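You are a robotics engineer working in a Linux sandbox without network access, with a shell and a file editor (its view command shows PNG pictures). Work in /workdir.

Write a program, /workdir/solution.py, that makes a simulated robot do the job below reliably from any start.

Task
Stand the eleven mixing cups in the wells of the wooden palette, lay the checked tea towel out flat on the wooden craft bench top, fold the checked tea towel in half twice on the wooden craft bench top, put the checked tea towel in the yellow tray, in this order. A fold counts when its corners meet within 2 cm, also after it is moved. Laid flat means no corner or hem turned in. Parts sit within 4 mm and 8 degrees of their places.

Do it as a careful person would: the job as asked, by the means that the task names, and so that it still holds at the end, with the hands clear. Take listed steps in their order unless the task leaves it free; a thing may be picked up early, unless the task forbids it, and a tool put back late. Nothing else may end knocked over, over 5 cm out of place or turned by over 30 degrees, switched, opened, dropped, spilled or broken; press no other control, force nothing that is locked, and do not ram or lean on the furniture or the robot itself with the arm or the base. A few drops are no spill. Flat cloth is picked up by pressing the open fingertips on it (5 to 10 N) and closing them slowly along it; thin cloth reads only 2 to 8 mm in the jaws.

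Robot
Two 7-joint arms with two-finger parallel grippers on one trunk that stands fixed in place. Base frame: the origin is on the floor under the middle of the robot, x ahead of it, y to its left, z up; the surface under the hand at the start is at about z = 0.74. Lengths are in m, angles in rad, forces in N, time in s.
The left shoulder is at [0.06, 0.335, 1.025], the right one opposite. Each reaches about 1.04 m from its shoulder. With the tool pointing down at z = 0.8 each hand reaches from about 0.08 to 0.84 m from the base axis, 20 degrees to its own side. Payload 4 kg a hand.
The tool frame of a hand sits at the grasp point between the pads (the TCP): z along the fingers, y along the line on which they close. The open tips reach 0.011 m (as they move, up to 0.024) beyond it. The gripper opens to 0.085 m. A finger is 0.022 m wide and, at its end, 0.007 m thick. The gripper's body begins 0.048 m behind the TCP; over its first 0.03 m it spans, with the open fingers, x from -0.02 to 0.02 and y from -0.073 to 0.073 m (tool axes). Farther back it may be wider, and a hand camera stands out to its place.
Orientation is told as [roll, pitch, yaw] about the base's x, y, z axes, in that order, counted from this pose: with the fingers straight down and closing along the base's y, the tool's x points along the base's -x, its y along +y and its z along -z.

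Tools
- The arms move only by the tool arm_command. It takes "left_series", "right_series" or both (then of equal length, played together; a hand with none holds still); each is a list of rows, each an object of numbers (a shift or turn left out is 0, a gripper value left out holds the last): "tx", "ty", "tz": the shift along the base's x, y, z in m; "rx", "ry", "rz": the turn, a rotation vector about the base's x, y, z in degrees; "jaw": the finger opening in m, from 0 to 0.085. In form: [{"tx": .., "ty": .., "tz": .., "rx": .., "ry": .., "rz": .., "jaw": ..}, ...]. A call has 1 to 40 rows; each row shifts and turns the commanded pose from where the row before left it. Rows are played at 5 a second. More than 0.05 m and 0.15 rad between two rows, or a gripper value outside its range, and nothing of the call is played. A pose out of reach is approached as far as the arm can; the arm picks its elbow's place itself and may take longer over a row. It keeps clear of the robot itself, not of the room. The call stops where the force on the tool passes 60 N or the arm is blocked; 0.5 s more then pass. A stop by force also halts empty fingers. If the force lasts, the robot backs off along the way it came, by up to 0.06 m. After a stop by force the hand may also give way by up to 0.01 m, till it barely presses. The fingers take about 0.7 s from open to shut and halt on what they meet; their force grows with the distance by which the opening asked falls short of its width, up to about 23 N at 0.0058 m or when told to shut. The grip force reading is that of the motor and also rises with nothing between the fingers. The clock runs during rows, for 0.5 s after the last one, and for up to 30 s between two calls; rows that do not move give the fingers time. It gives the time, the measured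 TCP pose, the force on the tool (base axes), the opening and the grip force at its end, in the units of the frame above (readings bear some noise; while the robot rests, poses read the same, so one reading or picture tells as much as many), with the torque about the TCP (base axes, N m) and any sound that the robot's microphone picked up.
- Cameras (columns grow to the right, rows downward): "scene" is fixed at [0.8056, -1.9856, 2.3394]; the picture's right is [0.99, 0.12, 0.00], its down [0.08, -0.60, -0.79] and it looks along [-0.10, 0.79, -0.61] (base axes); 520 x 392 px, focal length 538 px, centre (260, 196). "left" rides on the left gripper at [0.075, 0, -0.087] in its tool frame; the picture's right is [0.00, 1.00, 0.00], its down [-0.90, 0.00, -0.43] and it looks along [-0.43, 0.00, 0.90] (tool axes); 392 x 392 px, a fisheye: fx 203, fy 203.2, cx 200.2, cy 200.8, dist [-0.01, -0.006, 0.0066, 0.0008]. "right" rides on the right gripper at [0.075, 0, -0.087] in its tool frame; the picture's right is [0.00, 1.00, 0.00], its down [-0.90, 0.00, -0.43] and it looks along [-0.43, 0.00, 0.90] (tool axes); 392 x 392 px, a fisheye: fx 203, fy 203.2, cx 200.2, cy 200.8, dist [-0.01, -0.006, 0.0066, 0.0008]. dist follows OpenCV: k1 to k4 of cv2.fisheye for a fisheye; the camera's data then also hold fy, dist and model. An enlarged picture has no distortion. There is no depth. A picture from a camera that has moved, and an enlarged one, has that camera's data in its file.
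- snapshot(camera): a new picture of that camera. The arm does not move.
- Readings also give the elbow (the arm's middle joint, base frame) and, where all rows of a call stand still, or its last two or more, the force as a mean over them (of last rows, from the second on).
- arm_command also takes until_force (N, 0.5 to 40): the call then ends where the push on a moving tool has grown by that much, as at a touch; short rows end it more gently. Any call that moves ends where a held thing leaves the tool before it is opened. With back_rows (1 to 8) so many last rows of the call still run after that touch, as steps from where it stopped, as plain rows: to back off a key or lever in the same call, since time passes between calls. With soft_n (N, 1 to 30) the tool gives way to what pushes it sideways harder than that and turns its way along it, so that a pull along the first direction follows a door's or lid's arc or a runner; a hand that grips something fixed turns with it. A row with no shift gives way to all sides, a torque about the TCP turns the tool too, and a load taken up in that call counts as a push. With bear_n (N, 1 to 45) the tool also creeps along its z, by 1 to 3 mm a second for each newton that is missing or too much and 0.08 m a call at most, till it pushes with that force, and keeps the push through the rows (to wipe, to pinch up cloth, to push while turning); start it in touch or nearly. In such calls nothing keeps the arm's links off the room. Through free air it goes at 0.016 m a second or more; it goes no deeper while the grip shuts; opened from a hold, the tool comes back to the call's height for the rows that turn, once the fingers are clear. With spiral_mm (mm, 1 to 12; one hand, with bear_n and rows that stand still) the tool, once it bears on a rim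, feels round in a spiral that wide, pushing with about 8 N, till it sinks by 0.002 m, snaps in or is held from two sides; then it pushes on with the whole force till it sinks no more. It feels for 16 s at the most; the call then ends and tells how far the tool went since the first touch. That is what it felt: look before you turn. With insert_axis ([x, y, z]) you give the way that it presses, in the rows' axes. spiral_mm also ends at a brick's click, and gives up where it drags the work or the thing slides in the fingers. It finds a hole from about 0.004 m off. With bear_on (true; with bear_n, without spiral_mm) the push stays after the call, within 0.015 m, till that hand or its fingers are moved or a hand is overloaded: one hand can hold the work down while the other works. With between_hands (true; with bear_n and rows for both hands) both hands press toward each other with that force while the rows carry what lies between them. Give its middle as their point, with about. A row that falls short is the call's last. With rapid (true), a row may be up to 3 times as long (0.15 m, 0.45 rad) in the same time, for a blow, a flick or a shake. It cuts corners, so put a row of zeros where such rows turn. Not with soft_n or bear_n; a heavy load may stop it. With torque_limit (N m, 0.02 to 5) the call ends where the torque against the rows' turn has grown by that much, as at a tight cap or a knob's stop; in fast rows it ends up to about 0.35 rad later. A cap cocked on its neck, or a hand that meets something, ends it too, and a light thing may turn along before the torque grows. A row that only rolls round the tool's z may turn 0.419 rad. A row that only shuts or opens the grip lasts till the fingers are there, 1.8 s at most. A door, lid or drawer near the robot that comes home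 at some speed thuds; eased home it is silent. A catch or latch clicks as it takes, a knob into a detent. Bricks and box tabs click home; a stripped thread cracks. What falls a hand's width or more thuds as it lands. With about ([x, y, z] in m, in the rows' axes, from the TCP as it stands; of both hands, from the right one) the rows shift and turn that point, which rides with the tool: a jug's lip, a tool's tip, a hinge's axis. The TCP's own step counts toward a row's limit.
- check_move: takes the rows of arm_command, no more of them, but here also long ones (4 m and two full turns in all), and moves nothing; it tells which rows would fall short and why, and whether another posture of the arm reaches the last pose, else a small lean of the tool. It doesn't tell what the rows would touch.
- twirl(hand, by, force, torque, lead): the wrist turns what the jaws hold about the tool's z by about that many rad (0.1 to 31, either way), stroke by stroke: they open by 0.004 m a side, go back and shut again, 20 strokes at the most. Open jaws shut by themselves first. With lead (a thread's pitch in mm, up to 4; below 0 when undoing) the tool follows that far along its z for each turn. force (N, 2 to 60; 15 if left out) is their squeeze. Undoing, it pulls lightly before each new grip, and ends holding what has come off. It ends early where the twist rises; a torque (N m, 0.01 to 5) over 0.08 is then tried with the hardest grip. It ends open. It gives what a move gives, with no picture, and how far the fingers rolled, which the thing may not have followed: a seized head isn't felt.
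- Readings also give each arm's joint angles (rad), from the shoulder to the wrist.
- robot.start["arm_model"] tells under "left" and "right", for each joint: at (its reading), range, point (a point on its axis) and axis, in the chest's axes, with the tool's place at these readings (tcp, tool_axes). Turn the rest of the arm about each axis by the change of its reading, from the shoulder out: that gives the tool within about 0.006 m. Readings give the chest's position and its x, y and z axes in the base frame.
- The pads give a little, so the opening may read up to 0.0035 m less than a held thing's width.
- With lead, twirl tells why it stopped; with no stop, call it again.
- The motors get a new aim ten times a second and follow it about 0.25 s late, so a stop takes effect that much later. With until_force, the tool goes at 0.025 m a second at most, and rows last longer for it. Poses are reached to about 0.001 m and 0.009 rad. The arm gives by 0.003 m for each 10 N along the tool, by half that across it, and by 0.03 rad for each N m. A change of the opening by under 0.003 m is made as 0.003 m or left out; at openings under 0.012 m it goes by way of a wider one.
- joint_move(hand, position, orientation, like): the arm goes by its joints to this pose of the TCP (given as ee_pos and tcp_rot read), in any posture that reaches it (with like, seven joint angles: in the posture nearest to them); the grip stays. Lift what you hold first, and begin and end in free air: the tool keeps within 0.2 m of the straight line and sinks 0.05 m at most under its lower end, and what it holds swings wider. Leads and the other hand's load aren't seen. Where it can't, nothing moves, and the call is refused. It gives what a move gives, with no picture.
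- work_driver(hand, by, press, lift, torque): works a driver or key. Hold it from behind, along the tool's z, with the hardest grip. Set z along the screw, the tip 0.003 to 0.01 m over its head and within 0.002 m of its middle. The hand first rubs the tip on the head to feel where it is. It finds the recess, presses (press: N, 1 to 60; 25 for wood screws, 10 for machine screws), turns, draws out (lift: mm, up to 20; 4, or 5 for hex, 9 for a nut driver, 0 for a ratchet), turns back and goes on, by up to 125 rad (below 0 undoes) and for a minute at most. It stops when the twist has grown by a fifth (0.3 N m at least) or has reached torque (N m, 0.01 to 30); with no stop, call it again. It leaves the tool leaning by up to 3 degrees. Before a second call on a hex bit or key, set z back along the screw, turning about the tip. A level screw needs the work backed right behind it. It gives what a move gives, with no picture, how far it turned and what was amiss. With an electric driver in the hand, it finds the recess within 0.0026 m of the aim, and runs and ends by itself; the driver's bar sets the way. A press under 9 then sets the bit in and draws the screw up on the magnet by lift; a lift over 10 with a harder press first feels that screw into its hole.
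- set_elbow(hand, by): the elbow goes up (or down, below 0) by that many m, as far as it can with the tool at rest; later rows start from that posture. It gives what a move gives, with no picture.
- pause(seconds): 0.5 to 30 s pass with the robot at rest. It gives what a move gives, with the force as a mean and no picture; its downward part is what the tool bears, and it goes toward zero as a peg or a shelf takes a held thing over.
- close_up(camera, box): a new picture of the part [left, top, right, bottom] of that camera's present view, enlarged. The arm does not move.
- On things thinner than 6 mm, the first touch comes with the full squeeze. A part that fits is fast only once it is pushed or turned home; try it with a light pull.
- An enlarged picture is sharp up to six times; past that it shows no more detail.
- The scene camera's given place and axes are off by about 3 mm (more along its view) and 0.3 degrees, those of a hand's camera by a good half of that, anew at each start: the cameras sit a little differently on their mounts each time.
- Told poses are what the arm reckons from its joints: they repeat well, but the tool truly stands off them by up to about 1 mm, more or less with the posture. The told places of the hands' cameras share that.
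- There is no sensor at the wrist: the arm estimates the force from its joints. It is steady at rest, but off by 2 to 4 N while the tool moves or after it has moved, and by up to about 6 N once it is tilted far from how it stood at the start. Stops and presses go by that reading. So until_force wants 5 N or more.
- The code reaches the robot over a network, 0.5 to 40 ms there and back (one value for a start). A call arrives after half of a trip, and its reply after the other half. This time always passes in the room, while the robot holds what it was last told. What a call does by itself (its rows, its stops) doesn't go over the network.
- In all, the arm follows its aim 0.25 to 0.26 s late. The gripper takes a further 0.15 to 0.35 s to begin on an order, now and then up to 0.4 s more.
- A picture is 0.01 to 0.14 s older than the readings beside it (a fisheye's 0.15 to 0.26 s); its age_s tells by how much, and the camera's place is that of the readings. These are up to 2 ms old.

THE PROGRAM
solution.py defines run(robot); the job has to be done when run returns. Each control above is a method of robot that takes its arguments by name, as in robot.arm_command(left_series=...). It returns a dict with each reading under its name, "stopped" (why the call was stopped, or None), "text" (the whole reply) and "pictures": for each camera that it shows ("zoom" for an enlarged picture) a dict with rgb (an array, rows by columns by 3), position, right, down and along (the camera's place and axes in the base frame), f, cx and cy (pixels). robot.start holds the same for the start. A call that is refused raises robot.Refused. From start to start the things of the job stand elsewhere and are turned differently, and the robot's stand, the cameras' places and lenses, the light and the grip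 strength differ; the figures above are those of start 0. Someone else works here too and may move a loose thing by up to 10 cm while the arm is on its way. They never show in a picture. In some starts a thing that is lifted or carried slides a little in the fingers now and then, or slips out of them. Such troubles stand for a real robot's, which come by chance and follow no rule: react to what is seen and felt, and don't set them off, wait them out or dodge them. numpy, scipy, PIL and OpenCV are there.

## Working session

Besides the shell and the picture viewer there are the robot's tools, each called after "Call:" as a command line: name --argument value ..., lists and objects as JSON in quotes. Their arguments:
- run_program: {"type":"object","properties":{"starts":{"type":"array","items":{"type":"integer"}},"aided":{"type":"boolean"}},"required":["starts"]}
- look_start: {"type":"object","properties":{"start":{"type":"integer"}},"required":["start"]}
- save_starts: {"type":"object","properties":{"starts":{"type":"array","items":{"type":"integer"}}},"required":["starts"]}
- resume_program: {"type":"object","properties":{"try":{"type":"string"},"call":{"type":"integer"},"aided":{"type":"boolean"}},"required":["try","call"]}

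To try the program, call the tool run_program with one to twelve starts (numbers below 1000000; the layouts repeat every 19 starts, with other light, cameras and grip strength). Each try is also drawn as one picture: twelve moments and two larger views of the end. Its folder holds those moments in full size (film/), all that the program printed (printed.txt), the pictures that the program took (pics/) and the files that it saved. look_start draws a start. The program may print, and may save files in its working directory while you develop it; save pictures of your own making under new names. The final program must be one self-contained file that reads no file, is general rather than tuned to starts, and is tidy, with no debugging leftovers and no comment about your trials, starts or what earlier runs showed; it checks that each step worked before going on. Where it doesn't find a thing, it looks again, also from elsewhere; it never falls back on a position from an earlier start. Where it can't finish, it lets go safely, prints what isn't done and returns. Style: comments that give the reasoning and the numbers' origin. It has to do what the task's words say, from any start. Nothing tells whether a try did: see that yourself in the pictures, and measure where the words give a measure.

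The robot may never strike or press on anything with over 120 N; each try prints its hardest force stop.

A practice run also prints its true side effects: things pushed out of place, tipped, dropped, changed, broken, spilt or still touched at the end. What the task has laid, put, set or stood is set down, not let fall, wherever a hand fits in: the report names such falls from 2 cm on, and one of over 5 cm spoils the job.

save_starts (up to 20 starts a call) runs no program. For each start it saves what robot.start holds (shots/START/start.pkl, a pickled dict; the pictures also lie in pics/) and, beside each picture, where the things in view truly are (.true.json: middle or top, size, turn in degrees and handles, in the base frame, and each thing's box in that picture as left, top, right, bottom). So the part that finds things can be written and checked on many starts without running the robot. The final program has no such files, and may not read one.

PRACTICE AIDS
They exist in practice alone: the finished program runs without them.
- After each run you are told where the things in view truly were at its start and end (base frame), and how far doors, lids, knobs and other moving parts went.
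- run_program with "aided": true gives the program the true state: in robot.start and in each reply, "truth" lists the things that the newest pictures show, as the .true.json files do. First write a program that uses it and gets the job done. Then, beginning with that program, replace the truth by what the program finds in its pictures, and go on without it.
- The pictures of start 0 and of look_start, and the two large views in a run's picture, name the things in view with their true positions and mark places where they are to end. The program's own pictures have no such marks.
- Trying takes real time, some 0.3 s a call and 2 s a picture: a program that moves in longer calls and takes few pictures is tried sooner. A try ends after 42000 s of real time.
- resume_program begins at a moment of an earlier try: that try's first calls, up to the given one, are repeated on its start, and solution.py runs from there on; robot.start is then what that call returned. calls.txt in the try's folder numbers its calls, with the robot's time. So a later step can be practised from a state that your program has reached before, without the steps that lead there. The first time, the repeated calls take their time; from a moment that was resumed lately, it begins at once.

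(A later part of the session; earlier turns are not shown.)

View /workdir/view/m.jpg

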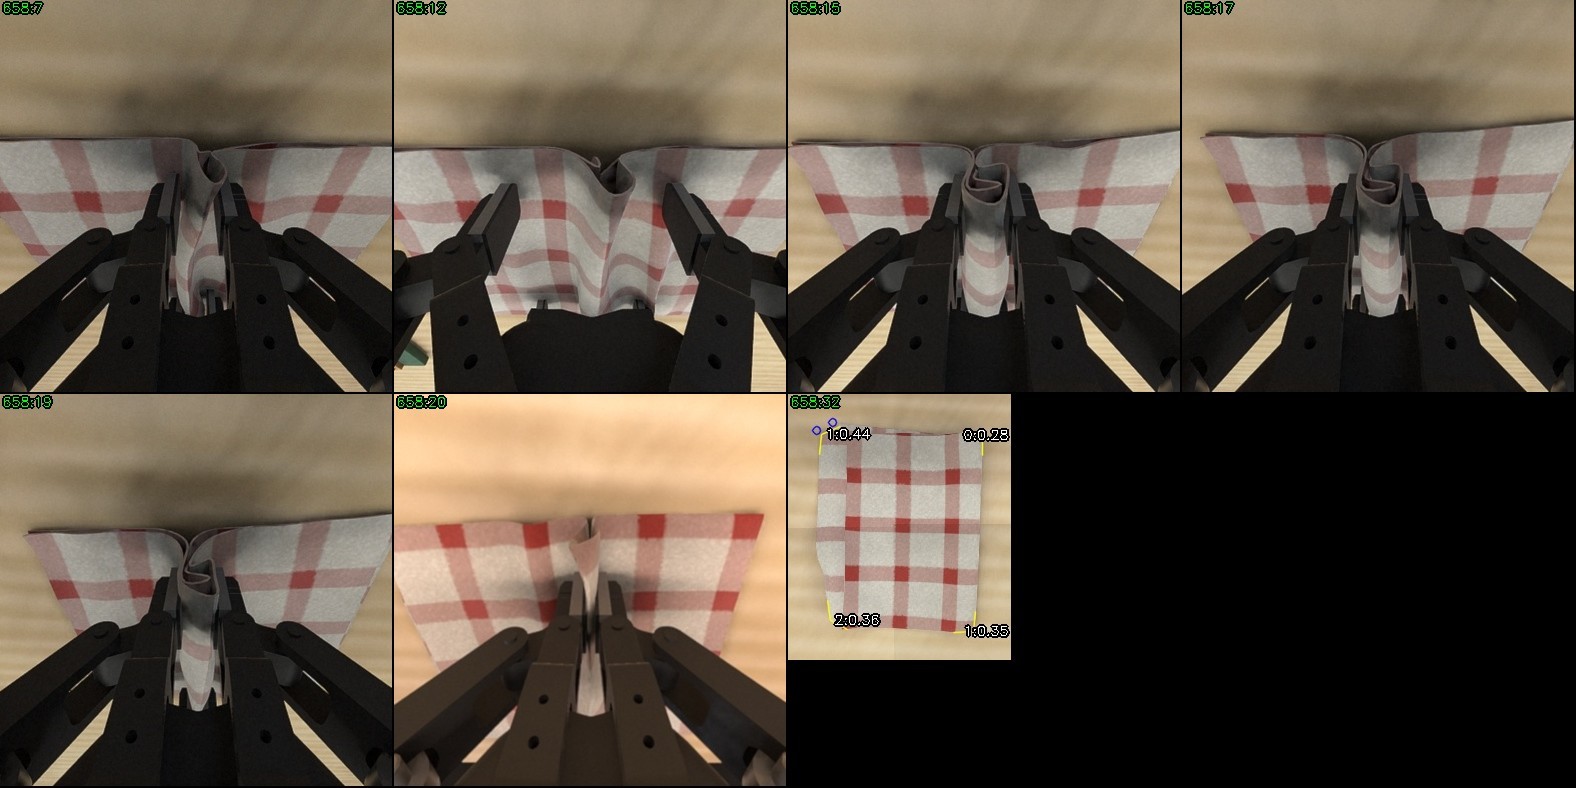

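```bash
cd /workdir
cp -r src src_bak15; for f in runs/027_start*/log.txt runs/036_start*/log.txt; do echo $f $(grep -m1 "== fold 1" $f | cut -c1-60) $(grep -B3 -m1 "== fold 1" $f | grep sides | cut -d']' -f2-); done; awk '/^def fold_again/,/^def put_in_tray/' src_bak13/p8*.py; cat src/p3*.py; cat dev/mock.py
```

```text
runs/027_start588/log.txt
runs/027_start609/log.txt [147 206s 2254r] == fold 1 89.5284 sides 1.0295 [0.2932 0.294 0.3938 0.3982] [0.15, 0.11, 0.11, 0.07]
runs/027_start610/log.txt
runs/027_start612/log.txt [119 173s 2134r] == fold 1 -90.0 sides 1.0263 [0.2907 0.2985 0.3967 0.3992] [0.16, 0.06, 0.07, 0.14]
runs/027_start613/log.txt
runs/027_start614/log.txt [105 161s 2076r] == fold 1 -89.6834 sides 0.996 [0.2922 0.2929 0.3895 0.3944] [0.08, 0.06, 0.09, 0.12]
runs/027_start616/log.txt [179 268s 3177r] == fold 1 -89.2428 sides 1.0187 [0.2923 0.2967 0.3904 0.3926] [0.1, 0.16, 0.08, 0.07]
runs/027_start617/log.txt [190 268s 2652r] == fold 1 -90.0 sides 1.0196 [0.2917 0.2946 0.3961 0.3965] [0.13, 0.09, 0.08, 0.09]
runs/027_start619/log.txt [130 178s 1944r] == fold 1 -89.5626 sides 1.0377 [0.2974 0.3 0.3973 0.3998] [0.12, 0.07, 0.07, 0.06]
runs/027_start624/log.txt [172 290s 3655r] == fold 1 -89.3658 sides 1.0069 [0.2934 0.2943 0.3925 0.3952] [0.1, 0.09, 0.13, 0.14]
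runs/027_start626/log.txt [209 321s 3539r] == fold 1 -89.1385 sides 1.0059 [0.2904 0.2912 0.3916 0.3923] [0.06, 0.12, 0.1, 0.08]
runs/027_start633/log.txt [194 254s 2716r] == fold 1 -89.0122 sides 1.0325 [0.2949 0.2952 0.3974 0.399 ] [0.13, 0.09, 0.11, 0.09]
runs/036_start646/log.txt
runs/036_start648/log.txt [425 590s 3561r] == fold 1 -89 [ 0. -1.] sides 1.0222 [0.2914 0.2938 0.3951 0.3962] [0.08, 0.11, 0.1, 0.08] sides 1.0222 [0.2914 0.2938 0.3951 0.3962] [0.08, 0.11, 0.1, 0.08]
runs/036_start649/log.txt [341 446s 2540r] == fold 1 -90 [-1. 1.] sides 1.0135 [0.293 0.2946 0.3907 0.3977] [0.12, 0.12, 0.09, 0.07] sides 1.0135 [0.293 0.2946 0.3907 0.3977] [0.12, 0.12, 0.09, 0.07]
runs/036_start653/log.txt [403 576s 3083r] == fold 1 -89 [ 2. -0.] sides 1.0147 [0.2914 0.2921 0.3926 0.3953] [0.06, 0.13, 0.1, 0.07] sides 1.0147 [0.2914 0.2921 0.3926 0.3953] [0.06, 0.13, 0.1, 0.07]
runs/036_start654/log.txt [324 410s 2281r] == fold 1 -90 [-1. -2.] sides 1.0066 [0.2935 0.2937 0.3916 0.397 ] [0.14, 0.07, 0.08, 0.11] sides 1.0066 [0.2935 0.2937 0.3916 0.397 ] [0.14, 0.07, 0.08, 0.11]
runs/036_start656/log.txt [337 429s 2206r] == fold 1 -90 [-0. 0.] sides 1.0087 [0.2945 0.2945 0.3919 0.394 ] [0.14, 0.06, 0.07, 0.08] sides 1.0087 [0.2945 0.2945 0.3919 0.394 ] [0.14, 0.06, 0.07, 0.08]
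runs/036_start657/log.txt [322 419s 2115r] == fold 1 90 [ 1. -2.] sides 1.012 [0.2923 0.2931 0.3916 0.3939] [0.16, 0.07, 0.06, 0.11] sides 1.012 [0.2923 0.2931 0.3916 0.3939] [0.16, 0.07, 0.06, 0.11]
runs/036_start658/log.txt [381 480s 2498r] == fold 1 -90 [ 1. -2.] sides 1.0109 [0.2933 0.2959 0.3921 0.3956] [0.12, 0.07, 0.06, 0.09] sides 1.0109 [0.2933 0.2959 0.3921 0.3956] [0.12, 0.07, 0.06, 0.09]
runs/036_start659/log.txt [314 429s 2326r] == fold 1 89 [-2. 1.] sides 1.0017 [0.2856 0.2946 0.3953 0.396 ] [0.12, 0.07, 0.07, 0.1] sides 1.0017 [0.2856 0.2946 0.3953 0.396 ] [0.12, 0.07, 0.07, 0.1]
runs/036_start661/log.txt [466 567s 2764r] == fold 1 -90 [-4. 2.] sides 1.0087 [0.2905 0.2928 0.3922 0.3945] [0.13, 0.1, 0.11, 0.07] sides 1.0087 [0.2905 0.2928 0.3922 0.3945] [0.13, 0.1, 0.11, 0.07]
runs/036_start662/log.txt [323 420s 2129r] == fold 1 -90 [ 0. -4.] sides 1.0062 [0.2909 0.2914 0.3901 0.3945] [0.11, 0.06, 0.06, 0.08] sides 1.0062 [0.2909 0.2914 0.3901 0.3945] [0.11, 0.06, 0.06, 0.08]
runs/036_start663/log.txt [427 550s 3254r] == fold 1 -90 [-1. 2.] sides 1.016 [0.2891 0.2937 0.3942 0.3958] [0.06, 0.09, 0.12, 0.12] sides 1.016 [0.2891 0.2937 0.3942 0.3958] [0.06, 0.09, 0.12, 0.12]
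def fold_again(hands, strip):
    """Carry the strip's left end over on to its right end, so that the fold faces the tray. A
    pinch from above would shift one layer against the other. So the inner fingers pin both, and
    the outer ones start on the bare bench and sweep both hems up against them."""
    view, (away, left) = strip.view, strip.axes
    u, v = strip.axes @ (view.edge - view.centre).T
    reach, opening = dev_choice('reach'), 0.05
    pins, goals = [], []
    for place in np.percentile(u, [90, 10]) + [-0.03, dev_choice('inset2')]:
        # Where one layer sticks out at one end, it falls short at the other.
        right_end, left_end = np.percentile(v[np.abs(u - place) < 0.012], [15, 85])
        pin = min(right_end + TOWEL_WIDTH, left_end) - reach
        pins.append(view.centre + place * away + pin * left)
        goals.append(view.centre + place * away + (right_end + left_end - pin + 0.007) * left)
    start, end = np.mean(pins, axis=0), np.mean(goals, axis=0)
    log('== fold 2', pins, goals)  # DEV
    # On a triangular path the lifted half hangs slack, and does not pull at the other.
    stations = [(start + share * (end - start), height, 0, share) for share, height in (
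        (0.15, 0.05), (0.5, 0.11), (0.85, 0.055), (1.0, 0.012))]
    ridge = hands.plan_ridge(pins + opening / 2 * left, opening, -left, stations, -1, dev_choice('step'))
    hands.pinch(ridge.grips)
    hands.carry(ridge, stations)
    both_shots(hands.arms, 'over')  # DEV
    hands.leave(-left, 0.0)
    both_shots(hands.arms, 'left')  # DEV
    outward = [unit(grip.point - ridge.middle) for grip in ridge.grips]
    corners = [view.centre + out * (TOWEL_LENGTH / 4 - 0.01) + np.percentile(v, 5) * left for out in outward]
    hands.iron([replace(grip, point=corner + 0.045 * left, opening=0.0, step=0.0, travel=-0.04 * left)
                for grip, corner in zip(ridge.grips, corners)])
    packet = replace(strip, stripes=-strip.stripes, size=strip.size / (1, 2))
    return packet.seen_in(hands.look(view.centre - TOWEL_WIDTH / 4 * left, 0.3, CLOTH_Z + 3 * LAYER))


def put_in_tray(hands, view):
# ----------------------------------------------------------------------------------------
# The bench, the green board and the tray. Their sizes are measured, their places are not
# known beforehand.
# ----------------------------------------------------------------------------------------

BOARD_SIZE, BOARD_Z = (0.35, 0.27), BENCH_Z + 0.011
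TRAY_SIZE, TRAY_FLOOR_Z, TRAY_RIM_Z = (0.27, 0.22), BENCH_Z + 0.004, BENCH_Z + 0.024
TRAY_YELLOWNESS = 0.55  # the tray's is above 0.65, the woods' below 0.45 even in the shade


@dataclass
class Rectangle:
    centre: np.ndarray
    angle: float  # of the long side
    size: tuple

    @classmethod
    def around(cls, points):
        centre, size, angle = cv2.minAreaRect(np.asarray(points, np.float32) * 1000)
        if size[0] < size[1]:
            size, angle = size[::-1], angle + 90
        return cls(np.array(centre) / 1000, wrap(angle, period=180), tuple(np.array(size) / 1000))

    @property
    def axes(self):
        return np.array([direction(self.angle), direction(self.angle + 90)])

    @property
    def corners(self):
        signs = np.array([[-1, -1], [1, -1], [1, 1], [-1, 1]])
        return self.centre + (signs * self.size / 2) @ self.axes

    @property
    def leftward(self):
        """Its axis that is nearest to the base's y, and its length along that."""
        side = np.argmax(np.abs(self.axes[:, 1]))
        return self.axes[side] * np.sign(self.axes[side, 1]), self.size[side]

    def outside(self, xy):
        """How far points lie beyond the sides; negative inside."""
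        local = (np.asarray(xy)[..., :2] - self.centre) @ self.axes.T
        return np.max(np.abs(local) - np.array(self.size) / 2, axis=-1)


def board_mask(view):
    """The board has a redness of -0.23, and everything else on the bench none or more."""
    green = opened(view.seen & (view.redness < -0.12) & (view.yellowness > 0.0), 1)
    return largest_part(closed(green, 0.02 / view.cell))


def tray_mask(view):
    yellow = view.seen & (view.yellowness > TRAY_YELLOWNESS) & (view.redness < 0.4)
    return ndimage.binary_fill_holes(largest_part(opened(yellow, 2)))


def find_rectangle(eyes, hand, name, mask_of, size, z, near=None):
    """Find a coloured rectangle of known size: look, move over what shows of it and look
    again until it shows whole. Where nothing shows, the hand searches its side of the bench."""
    side = SIDE[hand]
    search = [(0.48, 0.33 * side), (0.48, 0.05 * side), (0.62, 0.33 * side), (0.40, 0.45 * side)]
    spot = search.pop(0) if near is None else near
    for _ in range(8):
        eyes.arms.move({hand: viewing_pose(hand, spot, 0.43)}, jaw=JAW_MAX, rapid=True)
        view = TopView([eyes.snapshot(hand)], np.subtract(spot, (0.3, 0.45)),
                       np.add(spot, (0.3, 0.45)), z, 0.0015)
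        mask = mask_of(view)
        if view.area(mask) > 0.1 * size[0] * size[1]:
            found = Rectangle.around(view.outline(mask))
            log(name, found)  # DEV
            whole = np.abs(np.subtract(found.size, size)).max() < 0.02
            if whole and np.linalg.norm(found.centre - spot) < 0.06:
                return Rectangle(found.centre, found.angle, size), view
            if np.linalg.norm(found.centre - spot) > 0.01:
                spot = found.centre
                continue
        if not search:
            break
        spot = search.pop(0)
    raise Trouble(f"the {name} was not found")


def find_board(eyes, near=None):
    return find_rectangle(eyes, "right", "green board", board_mask, BOARD_SIZE, BOARD_Z, near)


def find_tray(eyes, near=None):
    return find_rectangle(eyes, "left", "yellow tray", tray_mask, TRAY_SIZE, TRAY_RIM_Z, near)


def near_edge(view):
    """The least x of the bench top in a view; the floor before it is grey."""
    wood = view.seen & (view.yellowness > WOOD_COLOUR[1] / 2) & (view.redness > 0.03)
    xy = view.at_level(view.xy[opened(wood, 0.006 / view.cell)], BENCH_Z)
    return np.percentile(xy[:, 0], 0.5)


def follow_tray(eyes, tray):
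    """Where the tray is now, from as much of it as the left hand sees from where it stands:
    somebody may have moved it while the arm was on its way."""
    view = TopView([eyes.snapshot("left")], tray.centre - 0.3, tray.centre + 0.3, TRAY_RIM_Z, 0.003)
    uncovered = view.seen & (view.yellowness > WOOD_COLOUR[1] - 0.05)
    xy, yellow = view.xy[uncovered], view.yellowness[uncovered] > TRAY_YELLOWNESS
    before = np.array([*tray.centre, tray.angle])

    def agreement(fit):
        inside = np.clip(0.5 - Rectangle(fit[:2], fit[2], TRAY_SIZE).outside(xy) / 0.01, 0, 1)
        # What the picture does not decide stays as it was.
        return -np.abs(inside - yellow).sum() - np.abs(fit - before) @ [1000, 1000, 2]

    fit = climb(agreement, before, [0.03, 0.03, 5])
    log('follow tray', fit - before)  # DEV
    return Rectangle(fit[:2], fit[2], TRAY_SIZE) if np.linalg.norm(fit[:2] - tray.centre) > 0.012 else tray


def wall_grip(tray):
    """The pose that holds the tray by the middle of its right-hand wall, which is 3 mm thick."""
    leftward, breadth = tray.leftward
    wall = tray.centre - (breadth / 2 - 0.002) * leftward
    return tool_pose(at_height(wall, TRAY_FLOOR_Z + 0.009), bearing(leftward) - 90, offset=SHUT_TIP)


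def slide_tray(eyes, tray, goal):
    """Slide the tray on to the rectangle `goal`, and return where it is then seen."""
    arms = eyes.arms
    for _ in range(5):
        grip = wall_grip(tray)
        if np.linalg.norm(tray.centre - goal.centre) < 0.012 and abs(grip - wall_grip(goal))[3] < 4:
            return tray
        arms.move({"left": shifted(grip, z=0.07)}, jaw=0.024, rapid=True)
        if follow_tray(eyes, tray) is tray:
            arms.move({"left": shifted(grip, z=0.02)})
            if arms.move({"left": grip}, until_force=10):
                arms.set_jaws(["left"], 0, 0, 0)
                if 0.001 < arms.opening("left") < 0.006:
                    arms.move({"left": wall_grip(goal)}, step=0.02)
                arms.set_jaws(["left"], 0.02)
        arms.shift(["left"], z=0.07)
        tray, _ = find_tray(eyes, goal.centre)
    raise Trouble("the tray did not slide to where it should")
# smoke test: python3 dev/mock.py START [flat|heap]  (runs /workdir/solution.py on a crude kinematic mock)
import sys,os,pickle,numpy as np,cv2,shutil
from scipy.spatial.transform import Rotation as Rot
sys.path[:0]=['/workdir','/workdir/dev']; import kin,json
S=int(sys.argv[1]); MODE=sys.argv[2] if len(sys.argv)>2 else 'heap'
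d=f'/tmp/mock_start{S}'; shutil.rmtree(d,ignore_errors=True); os.makedirs(d); os.chdir(d)
import solution as so
T=kin.layout(S%19); B=np.array(T['cup board']['centre'][:2]); R0=np.diag([-1.,1,-1])
class Robot:
    class Refused(Exception): pass
    def __init__(s):
        s.start=pickle.load(open(f'/workdir/shots/{S%19}/start.pkl','rb')); s.t=0; s.lays=0
        s.p={h:np.array(s.start[h+'_ee_pos']) for h in so.HANDS}; s.R={h:R0.copy() for h in so.HANDS}; s.w={h:0.085 for h in so.HANDS}; s.held={h:None for h in so.HANDS}
        s.tray=so.Rectangle(np.array(T['towel tray']['top'][:2]),T['towel tray']['yaw']+90,(0.27,0.22))
        s.cups=[dict(t,centre=np.array(t['centre'])) for t in json.load(open(f'/workdir/shots/{S%19}/pics/000_scene.true.json'))['things'] if 'mixing' in t['name']]
        s.stage=0
    def towel(s):
        m=np.array([max(B[0]-0.16,0.38)+0.1434,B[1]+0.39]); L,W=0.3904,0.2928; q=np.array([0.384+L/4,max(B[1]+0.135+0.196,-0.025)])
        return [so.Rectangle(m-[0,0.15],40,(0.16,0.13)),so.Rectangle(m,40,(0.25,0.2)),so.Rectangle(m,0,(L,W)),so.Rectangle(m,92,(L,W)),so.Rectangle(q,92,(W,L/2)),so.Rectangle(q,92,(W,L/2)),so.Rectangle(q-[0,0.073],2,(L/2,W/2)),so.Rectangle(s.tray.centre,s.tray.angle,(L/2,W/2))][min(s.stage,7)]
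    def truth(s): return [dict(c,centre=c['centre'].tolist()) for c in s.cups]+[dict(name='wooden palette',centre=[B[0]+0.09,B[1],0.758],yaw=-90),dict(name='tea towel',own_corners=so.at_height(s.towel().corners,0.741).round(3).tolist(),lies_open=1,top_z=0.74)]
    def read(s):
        r=dict(t=s.t,stopped=None,text='',pictures={})
        for h in so.HANDS: r.update({h+'_ee_pos':s.p[h].tolist(),h+'_tcp_rot':Rot.from_matrix(s.R[h]@R0.T).as_euler('xyz').tolist(),h+'_gripper_width':s.w[h],h+'_wrist_force':[0,0,0],h+'_joint angles':[0]*7,h+'_elbow':(so.SHOULDER[h]+so.elbow_offset(s.p[h]-0.31*s.R[h][:,2]-so.SHOULDER[h])).tolist()})
        return r
    def pause(s,seconds): assert 0.5<=seconds<=30; s.t+=seconds; return s.read()
    def track(s,k):
        from t_elbow import chain
        if not hasattr(s,'q'): s.q={h:np.array([0,0.2,0,1.6,0,1.3,0.]) for h in so.HANDS}
        p={h:s.p[h].copy() for h in so.HANDS}; R=dict(s.R); cl=9; m={h:[0,0,9,0,0,-9] for h in so.HANDS}
        for i in range(max(len(v) for q,v in k.items() if 'series' in q)):
            balls=[]
            for h in so.HANDS:
                r=k.get(h+'_series',[{}]*40)[i]; p[h]=p[h]+[r.get(q,0) for q in('tx','ty','tz')]; R[h]=Rot.from_rotvec(np.radians([r.get(q,0) for q in('rx','ry','rz')])).as_matrix()@R[h]
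                for _ in range(5):
                    a,b,P,A=chain(h,s.q[h]); s.q[h]=s.q[h]+np.linalg.pinv(np.vstack([np.cross(A,a-P).T,A.T]))@np.r_[p[h]-a,Rot.from_matrix(R[h]@b.T).as_rotvec()]
                w=p[h]-0.31*R[h][:,2]; q=s.q[h]; J=[p[h]-0.05*R[h][:,2],w,P[3],so.SHOULDER[h]]; balls.append(np.vstack([p[h]+R[h]@[0.05,0,-0.1],*(np.linspace(a,b,12) for a,b in zip(J,J[1:]))]))
                o=m[h]; m[h]=[max(o[0],np.linalg.norm(w-so.SHOULDER[h])),max(o[1],abs(q[4])),min(o[2],q[5]),max(o[3],q[5]),max(o[4],abs(q[6])),max(o[5],P[3][1])]
            cl=min(cl,np.linalg.norm(balls[0][:,None]-balls[1],axis=-1).min()-0.09)
        print(so.DEV['calls']+1,'clear %.3f'%cl,*[f"| {h[0]} {(p[h]+0.024*R[h][:,2]).round(3)} span,q5,q6,q6,q7,ely {np.round(m[h],2)}" for h in so.HANDS if h+'_series' in k])
    def set_elbow(s,hand,by): print('SET_ELBOW',hand); return s.read()
    def check_move(s,**k): json.dumps(k); return dict(stopped=None)
    def joint_move(s,hand,position,orientation,like=None): s.p[hand]=np.array(position); s.R[hand]=Rot.from_euler('xyz',orientation).as_matrix()@R0; s.t+=7; return s.read()
    def arm_command(s,**k):
        if os.environ.get('KIN'): s.track(k)
        json.dumps(k); m=3 if k.get('rapid') else 1; n={len(v) for q,v in k.items() if 'series' in q}; assert len(n)==1 and 1<=max(n)<=40; s.t+=0.5+0.2*max(n); rel=False
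        for h in so.HANDS:
            for r in k.get(h+'_series',[]):
                dp=np.array([r.get(q,0) for q in('tx','ty','tz')]); dr=np.radians([r.get(q,0) for q in('rx','ry','rz')])
                assert np.linalg.norm(dp)<=0.05*m and np.linalg.norm(dr)<=0.15*m,r
                s.p[h]=s.p[h]+dp; s.R[h]=Rot.from_rotvec(dr).as_matrix()@s.R[h]; g=s.p[h]+s.R[h][:,2]*0.016
                if s.held[h]=='tray': s.tray.angle+=np.degrees(dr[2]); s.tray.centre=g[:2]+0.108*s.tray.leftward[0]
                elif isinstance(s.held[h],dict): s.held[h]['centre']=g-[0,0,0.005]
                if 'jaw' in r:
                    assert 0<=r['jaw']<=0.085
                    c=min(s.cups,key=lambda c:np.linalg.norm(c['centre']-g))
                    if s.held[h] is None:
                        s.w[h]=r['jaw']
                        if r['jaw']<0.033 and np.linalg.norm(c['centre']-g)<0.012: s.held[h]=c; s.w[h]=0.033
                        elif r["jaw"]<0.002 and g[2]<0.785: s.held[h]='tray' if abs(s.tray.outside(g))<0.01 else 'cloth'; s.w[h]=0.003
                    elif r['jaw']>s.w[h]:
                        if isinstance(s.held[h],dict): s.held[h]['tilt']=0
                        s.stage=max(s.stage,3*(MODE=='flat' and s.held[h]=='tray')); rel|=s.held[h]=='cloth'; s.held[h]=None; s.w[h]=r['jaw']
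        s.stage+=rel
        return s.read()
    def render(s,h,xy,**cam):
        A=s.R[h]@np.array([[0,1,0],[-0.903,0,-0.43],[-0.43,0,0.903]]).T; e=s.p[h]+s.R[h]@[0.075,0,-0.087]; D=xy@A.T
        at=lambda z: e[:2]+D[...,:2]*((z-e[2])/np.minimum(D[...,2],-1e-6))[...,None]
        im=np.zeros(D.shape)+[60,58,62]; P=at(0.74); im[(P[...,0]>B[0]-0.21)&(P[...,1]<B[1]+1.02)]=[190,170,140]
        im[so.Rectangle(B,0,(0.35,0.27)).outside(at(0.751))<0]=[70,92,84]; im[s.tray.outside(at(0.764))<0]=[200,160,30]
        tw=s.towel(); P=at(0.742); U=(P-tw.corners[0])@tw.axes.T; m=tw.outside(P)<0; im[m]=np.array([[185,180,170],[175,144,136],[140,60,57]])[((U%0.0488)<0.0145).sum(-1)][m]
        pal=so.Rectangle(B+[0.09,0],90,(0.21,0.148)); P=at(0.765); im[pal.outside(P)<0]=[205,170,130]
        for w in so.well_centres(pal): im[np.linalg.norm(P-w,axis=-1)<0.017]=[150,120,88]
        for c in s.cups:
            for hh in np.linspace(0,0.026,9): im[np.linalg.norm(at(c['centre'][2]-0.013+hh)-c['centre'][:2],axis=-1)<0.015+hh/13]=[120,125,118]
            if c['centre'][2]+0.03<e[2]: r=np.linalg.norm(at(c['centre'][2]+0.013)-c['centre'][:2],axis=-1); im[r<0.017]=[205,200,192]; im[r<0.0147]=[140,136,130]
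        im=cv2.GaussianBlur(im,(0,0),0.7)+np.random.normal(0,1,im.shape)
        return dict(cam,rgb=np.uint8(im),position=e,right=A[:,0],down=A[:,1],along=A[:,2])
    def snapshot(s,camera):
        u,v=np.meshgrid((np.arange(392)-200)/203,(np.arange(392)-200)/203); r=np.hypot(u,v)+1e-9
        return dict(stopped=None,truth=s.truth(),pictures={camera:s.render(camera,np.dstack([u/r*np.sin(r),v/r*np.sin(r),np.cos(r)]),f=203,fy=203,cx=200,cy=200,dist=[0,0,0,0],model='fisheye')})
    def close_up(s,camera,box):
        camera=camera.replace('scene','left'); json.dumps(box); assert 0<=min(box) and max(box)<=392; q=(np.array([[box[i],box[j]] for i in(0,2) for j in(1,3)])-200)/203; r=np.linalg.norm(q,axis=1)[:,None]; q=q/r*np.tan(np.minimum(r,1.2))
        f=392/np.ptp(q,axis=0).max(); cx,cy=196-f*(q.max(0)+q.min(0))/2; u,v=np.meshgrid((np.arange(392)-cx)/f,(np.arange(392)-cy)/f)
        return dict(stopped=None,truth=s.truth(),pictures={'zoom':s.render(camera,np.dstack([u,v,u*0+1]),f=f,cx=cx,cy=cy)})
r=Robot()
if MODE=='exp':
    r.stage=3
    for h in so.HANDS: r.joint_move(h,[0.42,0.335*so.SIDE[h],1.08],[0,0,np.pi])
    r.start=r.read()
so.run(r); print('mock time',r.t); os.system(f'cut -c1-170 log.txt | tail -n {os.environ.get("N",25)}')
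```

```bash
cd /workdir && cat src/p6*.py src/p2*.py; cat dev/y10.py dev/l654.sh
```

```text
# ----------------------------------------------------------------------------------------
# Seeing the towel
#
# It measures 8 x 6 checks. A pink stripe runs along two sides of every check, and stripes
# are red where they cross. So one corner has a stripe along both its hems, the opposite
# one along neither, and the other two along one hem each.
# ----------------------------------------------------------------------------------------

CHECK, STRIPE = 0.0488, 0.0145
TOWEL_LENGTH, TOWEL_WIDTH = 8 * CHECK, 6 * CHECK
TOWEL_DIAGONAL = np.hypot(TOWEL_LENGTH, TOWEL_WIDTH)
LAYER = 0.002
CLOTH_Z = BENCH_Z + LAYER
# The pattern's misfit is 0.06 to 0.13 at a flat corner and up to 0.2 at a wavy one. Where a
# fold only looks like a corner, it is 0.22 or more.
REAL_MISFIT = 0.21


def stripe_at(distance):
    """1 on a stripe and 0 off it, at this distance from a striped hem; blurred like a picture."""
    off_middle = np.abs(wrap(distance - STRIPE / 2, period=CHECK))
    return np.clip(0.5 + (STRIPE / 2 - off_middle) / 0.004, 0.0, 1.0)


@dataclass
class Corner:
    """A point that juts out of the towel's outline."""
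    point: np.ndarray
    hems: np.ndarray  # unit vectors along its two sides
    stripes: tuple    # for each, 1 if it sets out across a stripe, and -1 if across white
    misfit: float     # how unlike a real, flat corner it looks

    @property
    def real(self):
        return self.misfit < REAL_MISFIT

    @property
    def inward(self):
        return unit(self.hems.sum(axis=0))

    def facing(self, point):
        """The same corner, with that hem first which leads towards a point."""
        order = 1 if (self.hems[0] - self.hems[1]) @ (point - self.point) > 0 else -1
        return Corner(self.point, self.hems[::order], self.stripes[::order], self.misfit)


@dataclass
class Hem:
    """A stretch of hem by which the towel can be lifted."""
    ends: tuple  # as corners that face each other; the first one is real
    length: float

    @property
    def flat(self):
        return self.ends[1].real


class TowelView(TopView):
    """A top view with the towel picked out."""

    def __init__(self, pictures, low, high, edge_x, z=CLOTH_Z):
        super().__init__(pictures, low, high, z, 0.001)
        usable = self.seen & (self.xy[..., 0] > edge_x)
        usable &= self.brightness > np.median(self.brightness[usable]) - 0.95  # no grippers
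        # Wood is no more red than yellow; the squares are by 0.8, or by 0.5 when blurred.
        squares = opened(usable & (self.redness - self.yellowness > 0.35), 2)
        if self.area(squares) < STRIPE ** 2:
            raise OutOfSight("the towel is not in sight")
        # The cloth next to the red squares shows what its colours are in this light.
        beside = usable & (cv2.dilate(squares.astype(np.uint8), disc(12)) > 0)
        beside &= ~squares
        cloth_level = np.percentile(self.yellowness[beside], 35)
        paleness = np.clip((cloth_level + 0.16 - self.yellowness) / 0.12, 0.0, 1.0)
        pale = usable & (paleness > 0.5)
        pale &= self.redness > np.percentile(self.redness[beside & pale], 15) - 0.17  # not green
        pale = opened(pale | squares, 2)
        self.cloth = ndimage.binary_fill_holes(largest_part(closed(pale, 2), squares))
        self.bare = usable & (paleness < 0.5)
        self.cover = cv2.GaussianBlur(np.float32(~self.bare | self.cloth), (0, 0), 1.5)
        # 0 for white, 1 for pink and 2 for red: the number of stripes at each place.
        white = np.percentile(self.redness[self.cloth], 25)
        self.stripes = np.interp(self.redness - white, [0.0, 0.165, 0.8], [0, 1, 2])
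        self.edge = self.outline(self.cloth)
        self.centre = self.xy[self.cloth].mean(axis=0)
        self.cut_off = self.sample(ndimage.distance_transform_edt(self.seen), self.edge) < 6

    @cached_property
    def corners(self):
        """The sharp points of the outline, those most like a real corner first."""
        edge = ndimage.gaussian_filter1d(self.edge, 2.0, axis=0, mode="wrap")
        ahead, behind = np.roll(edge, -18, axis=0) - edge, np.roll(edge, 18, axis=0) - edge
        angles = np.degrees(np.arctan2(cross(ahead.T, behind.T), (ahead * behind).sum(axis=1)))
        angles %= 360
        sharpest = angles == ndimage.minimum_filter1d(angles, 25, mode="wrap")
        sharpest &= ~self.cut_off
        found = [self.match_corner(edge[i], bearing(ahead[i]), bearing(ahead[i]) + angles[i])
                 for i in np.flatnonzero(sharpest & (angles < max(135, angles.min() + 15)))]
        if not found:
            raise OutOfSight("no tip of the towel shows")
        return sorted(found, key=lambda corner: corner.misfit)

    def shortfall(self, point):
        """How near the outline comes to a point."""
        return np.linalg.norm(self.edge - point, axis=1).min()

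    def match_pattern(self, guess, u, v, depth, phase=0.0):
        """Fit a patch of the pattern, and any bare bench beside it, near a guess. Its points
        lie u and v along the guess's hems, and `depth` inside the cloth's edge."""
        on_cloth, by_hem = depth > 0.002, (depth < 0.01) & (u + v < 0.045) & (depth.min() < 0)
        cover = np.clip(0.5 + depth[by_hem] / 0.004, 0.0, 1.0)
        pattern = stripe_at(guess.stripes[0] * (u + phase)) + stripe_at(guess.stripes[1] * v)

        def placed(fit):
            hems = direction([bearing(hem) for hem in guess.hems] + fit[2:4]).T
            return guess.point + fit[:2], hems

        def misfits(fit):
            point, hems = placed(fit)
            xy = point + (np.stack([u, v], axis=1) * (1 + fit[4:])) @ hems
            return np.concatenate([
                (self.sample(self.stripes, xy) - pattern)[on_cloth] / np.sqrt(on_cloth.sum()),
                (self.sample(self.cover, xy[by_hem]) - cover) / np.sqrt(2 * by_hem.sum() + 1),
                # Cloth shears and wrinkles a little, but hardly stretches.
                [0.4 * hems[0] @ hems[1], *fit[4:]]])

        best = least_squares(misfits, np.zeros(6), x_scale=[0.002, 0.002, 4, 4, 0.05, 0.05],
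                             max_nfev=20, ftol=1e-3)
        return Corner(*placed(best.x), guess.stripes, float(np.linalg.norm(best.fun)))

    def match_corner(self, point, first, second):
        """The kind of corner that best fits a point of the outline whose sides run at these
        bearings."""
        u, v = np.mgrid[-0.009:0.075:0.003, -0.009:0.075:0.003]
        u, v = u[u + v < 0.105], v[u + v < 0.105]
        square = direction((first + second) / 2 + np.array([-45, 45])).T
        corner = min((self.match_pattern(Corner(point, square, stripes, 0), u, v, np.minimum(u, v))
                      for stripes in itertools.product((1, -1), repeat=2)),
                     key=lambda match: match.misfit)
        # The pattern fits a corner whose very tip is turned in, but the outline stops short.
        corner.misfit += 15 * max(self.shortfall(corner.point) - 0.005, 0)
        if not corner.real:
            corner.point, corner.hems = point, direction([first, second]).T
        return corner

    def follow_hem(self, corner):
        """Follow a real corner's first hem, half a check at a time, as far as the pattern fits,
        and yield the stretches that end beside the bare bench. If nothing lies across the hem,
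        the one to the crumpled tip at its other end comes last."""
        u, v = (grid.ravel() for grid in np.mgrid[-0.058:-0.003:0.003, 0.003:0.058:0.003])
        length, stride = 1.5 * CHECK, CHECK / 2
        end = replace(corner, point=corner.point + length * corner.hems[0])
        while length < TOWEL_LENGTH - stride / 2:
            guess = replace(end, point=end.point + stride * end.hems[0])
            match = self.match_pattern(guess, u, v, v, length + stride)
            if match.misfit > 0.3 or np.linalg.norm(match.point - guess.point) > 0.008:
                break
            end, length = match, length + stride
            beside, within = [[-0.005, -0.01], [-0.03, -0.01]], [[-0.006, 0.006]]
            if end.real and self.is_bare(end.point + beside @ end.hems) \
                    and not self.is_bare(end.point + within @ end.hems):
                yield Hem((corner, replace(end, hems=end.hems * [[-1], [1]])), length)
        for tip in self.corners:
            chord = tip.point - corner.point
            distance = np.linalg.norm(chord)
            if not tip.real and length < distance < TOWEL_LENGTH + 0.02 \
                    and chord @ corner.hems[0] > distance * np.cos(np.radians(14)):
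                beside = np.linspace(corner.point, tip.point, 10) - 0.02 * corner.hems[1]
                if length > 0.6 * distance or self.is_bare(beside):
                    yield Hem((corner, tip), distance)

    @cached_property
    def box(self):
        return Rectangle.around(self.edge)

    @cached_property
    def outer_corners(self):
        """The corners nearest to those of the box: near right, far right, far left, near left."""
        points = sorted(self.box.corners, key=lambda point: bearing(point - self.box.centre))
        return [min(self.corners, key=lambda corner, point=point: np.linalg.norm(corner.point - point))
                for point in points]

    def corner_facing(self, *ways):
        """Where the outermost hems that face two ways would meet."""
        local = self.edge @ np.transpose(ways)
        near = np.linalg.norm(local - local[local.sum(axis=1).argmax()], axis=1) < 0.04
        return np.percentile(local[near], 80, axis=0) @ np.array(ways)

    @property
    def share(self):
        """How much of the towel's area it covers."""
        return self.area(self.cloth) / (TOWEL_LENGTH * TOWEL_WIDTH)

    @property
    def is_open(self):
        """Whether no more than a small corner can be turned in."""
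        return bool(self.share > 0.97)

    def is_bare(self, points):
        return self.sample(self.cover, points).mean() < 0.25

    def is_whole(self, hem):
        end = hem.ends[1]
        return hem.flat and self.is_bare(end.point + [[-0.01, 0.01], [-0.01, 0.03]] @ end.hems)

    @cached_property
    def hems(self):
        """The best first: a whole hem, else the longest; a crumpled end counts against it."""
        def merit(hem):
            quality = 1 + 2 * self.is_whole(hem) - sum(end.misfit for end in hem.ends)
            return hem.length + CHECK * hem.flat * quality

        found = [hem for corner in self.corners if corner.real for along in corner.hems
                 for hem in self.follow_hem(corner.facing(corner.point + along))]
        return sorted(found, key=merit, reverse=True)


@dataclass
class TopLayer:
    """The uppermost layer of the flat or folded towel. A place on it is counted from one of its
    corners, along the long hem and along the short one."""
    view: TowelView
    axes: np.ndarray
    stripes: np.ndarray  # as those of a corner
    size: np.ndarray

    @classmethod
    def of_flat(cls, view):
        corner = min(view.outer_corners, key=lambda corner: corner.misfit)
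        axes = view.box.axes * np.sign(view.box.axes @ (view.centre - corner.point))[:, None]
        stripes = corner.facing(corner.point + axes[0]).stripes
        return cls(view, axes, np.array(stripes), np.array([TOWEL_LENGTH, TOWEL_WIDTH]))

    def seen_in(self, view):
        """The same layer in a new view, with its corner at the near right."""
        left = view.box.leftward[0]
        return replace(self, view=view, axes=np.array([direction(bearing(left) - 90), left]))

    def find(self, place):
        """Where a place lies, by the phase of the stripes in the check around it. The outline
        alone would be misled by wrinkles, and by lower layers that stick out."""
        view = self.view
        guess = view.centre + (place - self.size / 2) @ self.axes
        local = (view.xy[view.cloth] - guess) @ self.axes.T
        weights = view.stripes[view.cloth] * (np.abs(local).max(axis=1) < CHECK / 2)
        wave = weights @ np.exp(2j * np.pi * (local + place - self.stripes * STRIPE / 2) / CHECK)
        return guess + np.angle(wave) / (2 * np.pi) * CHECK @ self.axes

    def outline(self):
        """That of all layers, as places on this one."""
        places = np.array(list(itertools.product(
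            *(np.linspace(0.04, side - 0.04, round(side / CHECK)) for side in self.size))))
        points = at_height([self.find(place) for place in places], 1)
        return at_height(self.view.edge, 1) @ np.linalg.lstsq(points, places, rcond=None)[0]

    def corner_gap(self):
        """How far apart the four corners of the twice folded towel lie. A longer layer shows in
        the outline. The lowest one may be shorter and hidden, but its corner is the mirror
        image of the top one in the second fold."""
        u, v = self.outline().T
        # A corner ends 1 to 2 mm short of where its hems would meet.
        top, longest = 0.0015 + np.array([(0, 0), (u[v < 0.04].min(), v[u < 0.04].min())])
        on_fold = (v > 0.75 * self.size[1]) & (u > 0.015) & (u < 0.15)
        slope, width = np.polyfit(u[on_fold], v[on_fold], 1)
        mirrored = -slope * TOWEL_WIDTH, 2 * width - TOWEL_WIDTH + 0.01  # the loop takes up 1 cm
        lowest = np.clip(mirrored, longest, (max(u.max() - self.size[0], longest[0]), np.inf))
        log('  layers', (np.array([top, longest, lowest]) * 1000).round().tolist())  # DEV
        return max(np.linalg.norm(a - b) for a, b in itertools.combinations((top, longest, lowest), 2))

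    def fills_its_size(self):
        """Layers that miss each other by 2 cm make the towel 1 cm larger if they lie in line,
        and widen the box around it if they lie askew."""
        view = self.view
        sides = np.sqrt(12 * np.linalg.eigvalsh(np.cov(view.xy[view.cloth].T)))  # of a rectangle
        body, box = sides - sorted(self.size), np.sort(view.box.size) - sorted(self.size)
        dev_gap(view, body, box)  # DEV
        return np.abs(body).max() < 0.009 and box.max() < 0.017
# ----------------------------------------------------------------------------------------
# Cameras and top views
# ----------------------------------------------------------------------------------------

WOOD_COLOUR = np.array([0.10, 0.18])  # the bench's redness and yellowness, if grey has none


def camera_coordinates(picture, points):
    offset = np.asarray(points, float) - picture["position"]
    return offset @ picture["right"], offset @ picture["down"], offset @ picture["along"]


def project(picture, points):
    """Pixel (column, row) of points in the base frame."""
    x, y, z = camera_coordinates(picture, points)
    if picture.get("model") == "fisheye":
        radius = np.hypot(x, y) + 1e-12
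        angle = np.arctan2(radius, z)
        scale = angle * np.polyval([*picture["dist"][::-1], 1.0], angle ** 2) / radius
    else:
        scale = 1.0 / np.maximum(z, 1e-6)
    return np.stack([picture["cx"] + picture["f"] * x * scale,
                     picture["cy"] + picture.get("fy", picture["f"]) * y * scale], axis=-1)


def along_ray(eye, points, z):
    """Where the lines of sight to these points pass a height."""
    return eye + (points - eye) * (eye[2] - z) / (eye[2] - points[..., 2:])


def colours(rgb, cast, blur=0.8):
    """Redness log(R/G), yellowness log(G/B) and log brightness. Ratios are the same in sun
    and shade, and a camera's colour cast only adds a constant to them."""
    logs = np.log(cv2.GaussianBlur(rgb.astype(np.float32), (0, 0), blur) + 4.0)
    ratios = -np.diff(logs) - np.float32(cast)
    return ratios[..., 0], ratios[..., 1], logs.max(axis=-1)


def disc(radius):
    size = 2 * max(1, round(radius)) + 1
    return cv2.getStructuringElement(cv2.MORPH_ELLIPSE, (size, size))


def opened(mask, radius):
    return cv2.morphologyEx(mask.astype(np.uint8), cv2.MORPH_OPEN, disc(radius)) > 0


def closed(mask, radius):
    return cv2.morphologyEx(mask.astype(np.uint8), cv2.MORPH_CLOSE, disc(radius)) > 0


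def largest_part(mask, weight=None):
    """The connected part of a mask that is biggest, or that holds most of `weight`."""
    labels, count = ndimage.label(mask)
    sizes = ndimage.sum(mask if weight is None else weight, labels, range(1, count + 1))
    return labels == 1 + np.argmax(sizes) if count else mask


class TopView:
    """Hand camera pictures projected onto a level plane: rows run along x, columns along y.
    Where pictures overlap, the later one wins."""

    def __init__(self, pictures, low, high, z, cell):
        self.low, self.z, self.cell = np.asarray(low, float), z, cell
        self.eye = np.asarray(pictures[-1]["position"])
        axes = [np.arange(a, b, cell) for a, b in zip(low, high)]
        self.xy = np.stack(np.meshgrid(*axes, indexing="ij"), axis=-1)
        points = at_height(self.xy, z)
        self.rgb = np.zeros(points.shape, np.uint8)
        self.seen = np.zeros(points.shape[:2], bool)
        for picture in pictures:
            pixels = project(picture, points).astype(np.float32)
            x, y, along = camera_coordinates(picture, points)
            # The hand's own fingers begin 7 degrees below the lens axis, and the fisheye's
            # image circle ends 59 degrees from it.
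            good = (y < 0.12 * along) & (np.hypot(x, y) < 1.65 * along)
            good &= np.all((pixels >= 0) & (pixels <= picture["rgb"].shape[0] - 1), axis=-1)
            self.rgb[good] = cv2.remap(picture["rgb"], pixels, None, cv2.INTER_LINEAR)[good]
            self.seen |= good
        self.redness, self.yellowness, self.brightness = colours(self.rgb, pictures[-1]["cast"])

    def sample(self, layer, xy):
        """A layer's values at points of the plane."""
        index = np.moveaxis((np.asarray(xy) - self.low) / self.cell, -1, 0)
        return ndimage.map_coordinates(layer, index, output=float, order=1, mode="nearest")

    def outline(self, mask):
        """The longest outline in a mask, counter-clockwise, a point for each cell."""
        contours, _ = cv2.findContours(mask.astype(np.uint8), cv2.RETR_EXTERNAL,
                                       cv2.CHAIN_APPROX_NONE)
        return self.low + self.cell * max(contours, key=len)[:, 0, ::-1]

    def area(self, mask):
        return np.count_nonzero(mask) * self.cell ** 2

    def at_level(self, xy, z):
        """Where something that shows at a point of this plane is, if its height is z."""
        return along_ray(self.eye, at_height(xy, self.z), z)[..., :2]


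class Eyes:
    """The hand cameras."""

    def __init__(self, arms):
        self.arms = arms
        self.mount_error = {hand: np.zeros(3) for hand in HANDS}  # in the tool frame
        self.cast = {hand: np.zeros(2) for hand in HANDS}
        self.last = {}  # each camera's last snapshot, and the pose that it was taken at

    def balance(self, hand):
        """Find the colour cast, of up to 0.1, while the hand looks down on the bench: most of
        what is a little red and yellow there is the bench itself."""
        x, y = self.arms.pose(hand)[:2]
        view = TopView([self.snapshot(hand)], (x - 0.05, y - 0.4), (x + 0.4, y + 0.4), BENCH_Z, 0.004)
        warm = view.seen & (view.redness > 0) & (view.yellowness > 0.1) & (view.yellowness < 0.45)
        self.cast[hand] += np.median([view.redness[warm], view.yellowness[warm]], axis=1) - WOOD_COLOUR
        log('cast', hand, self.cast[hand])  # DEV

    def corrected(self, hand, picture):
        error = tool_axes(self.arms.pose(hand)) @ self.mount_error[hand]
        return dict(picture, position=np.asarray(picture["position"]) - error, cast=self.cast[hand])

    def snapshot(self, hand):
        self.arms.settle()
        picture = self.corrected(hand, self.arms.call("snapshot", camera=hand)["pictures"][hand])
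        self.last[hand] = picture, self.arms.pose(hand)
        return picture

    def close_up(self, hand, low, high, z):
        """An enlarged picture of a level rectangle. The camera rides on the tool, so any
        earlier snapshot tells where in the present view that lies."""
        self.arms.settle()
        (picture, then), now = self.last[hand], self.arms.pose(hand)
        corners = at_height(list(itertools.product(*zip(low, high))), z)
        in_tool = (corners - now[:3]) @ tool_axes(now)
        pixels = project(picture, then[:3] + in_tool @ tool_axes(then).T)
        size = picture["rgb"].shape[0]
        first = np.clip(pixels.min(axis=0), 0, size - 20)
        last = np.clip(pixels.max(axis=0), first + 20, size)
        reply = self.arms.call("close_up", camera=hand, box=[*first.tolist(), *last.tolist()])
        return self.corrected(hand, reply["pictures"]["zoom"])

    def tiles(self, hand, low, high, z, count=2):
        """Close-ups that cover a level rectangle in count x count parts."""
        size = np.subtract(high, low) / count
        return [self.close_up(hand, low + size * tile, low + size * tile + size, z)
                for tile in itertools.product(range(count), repeat=2)]


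def viewing_pose(hand, xy, height, heading=0.0):
    """The pose with the camera this high above a point of the bench. With the fingers down
    it sees 31 degrees to either side along the heading, and far more across it."""
    return reaching_pose(hand, at_height(xy, BENCH_Z + height), heading, CAMERA_IN_TOOL)


def resting_pose(hand, heading=0.0):
    """Out of the other hand's way and sight."""
    return tool_pose([0.42, 0.34 if hand == "left" else -0.42, 1.03], heading)
# resume experiments on 036_start654 call 324 (flat towel; edge 0.35, wall near)
def setup(robot):
    global _T0
    _T0=_time.time()
    eyes=Eyes(Arms(robot)); arms=eyes.arms
    eyes.cast={'right':np.array([0.0526,0.0479]),'left':np.array([0.075,0.0863])}
    for h in HANDS: arms.resync(h,-45*SIDE[h]); eyes.snapshot(h)
    job=TowelJob.__new__(TowelJob); job.eyes=eyes; job.done=set()
    job.lane=Lane(0.3494,-0.3435,Rectangle(np.array([0.6143,0.2807]),0,TRAY_SIZE)); job.hands=ClothHands(eyes,job.lane)
    job.tray_home=Rectangle(np.array([0.6142,0.081]),-29.4,TRAY_SIZE); job.tray_aside=job.lane.tray
    DEV['arms']=arms
    return job
def run(robot):
    import traceback
    try: experiment(setup(robot))
    except Exception: log('CRASH',traceback.format_exc()[-700:])
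def experiment(job):
    strip=fold_once(job.hands,TopLayer.of_flat(job.hands.look())); log(strip.fills_its_size(),strip.stripes,job.hands.held)
    packet=fold_again(job.hands,strip); job.may_start_afresh=lambda:False; job.check_folds(packet)
cd /workdir; d=$(ls -d runs/*_start654 | tail -1); date; grep -v "\] look\| tips " $d/log.txt | sed 's/array//g' | cut -c1-230; python3 dev/flow.py ${1:-0.6} $d/v*.jpg
```

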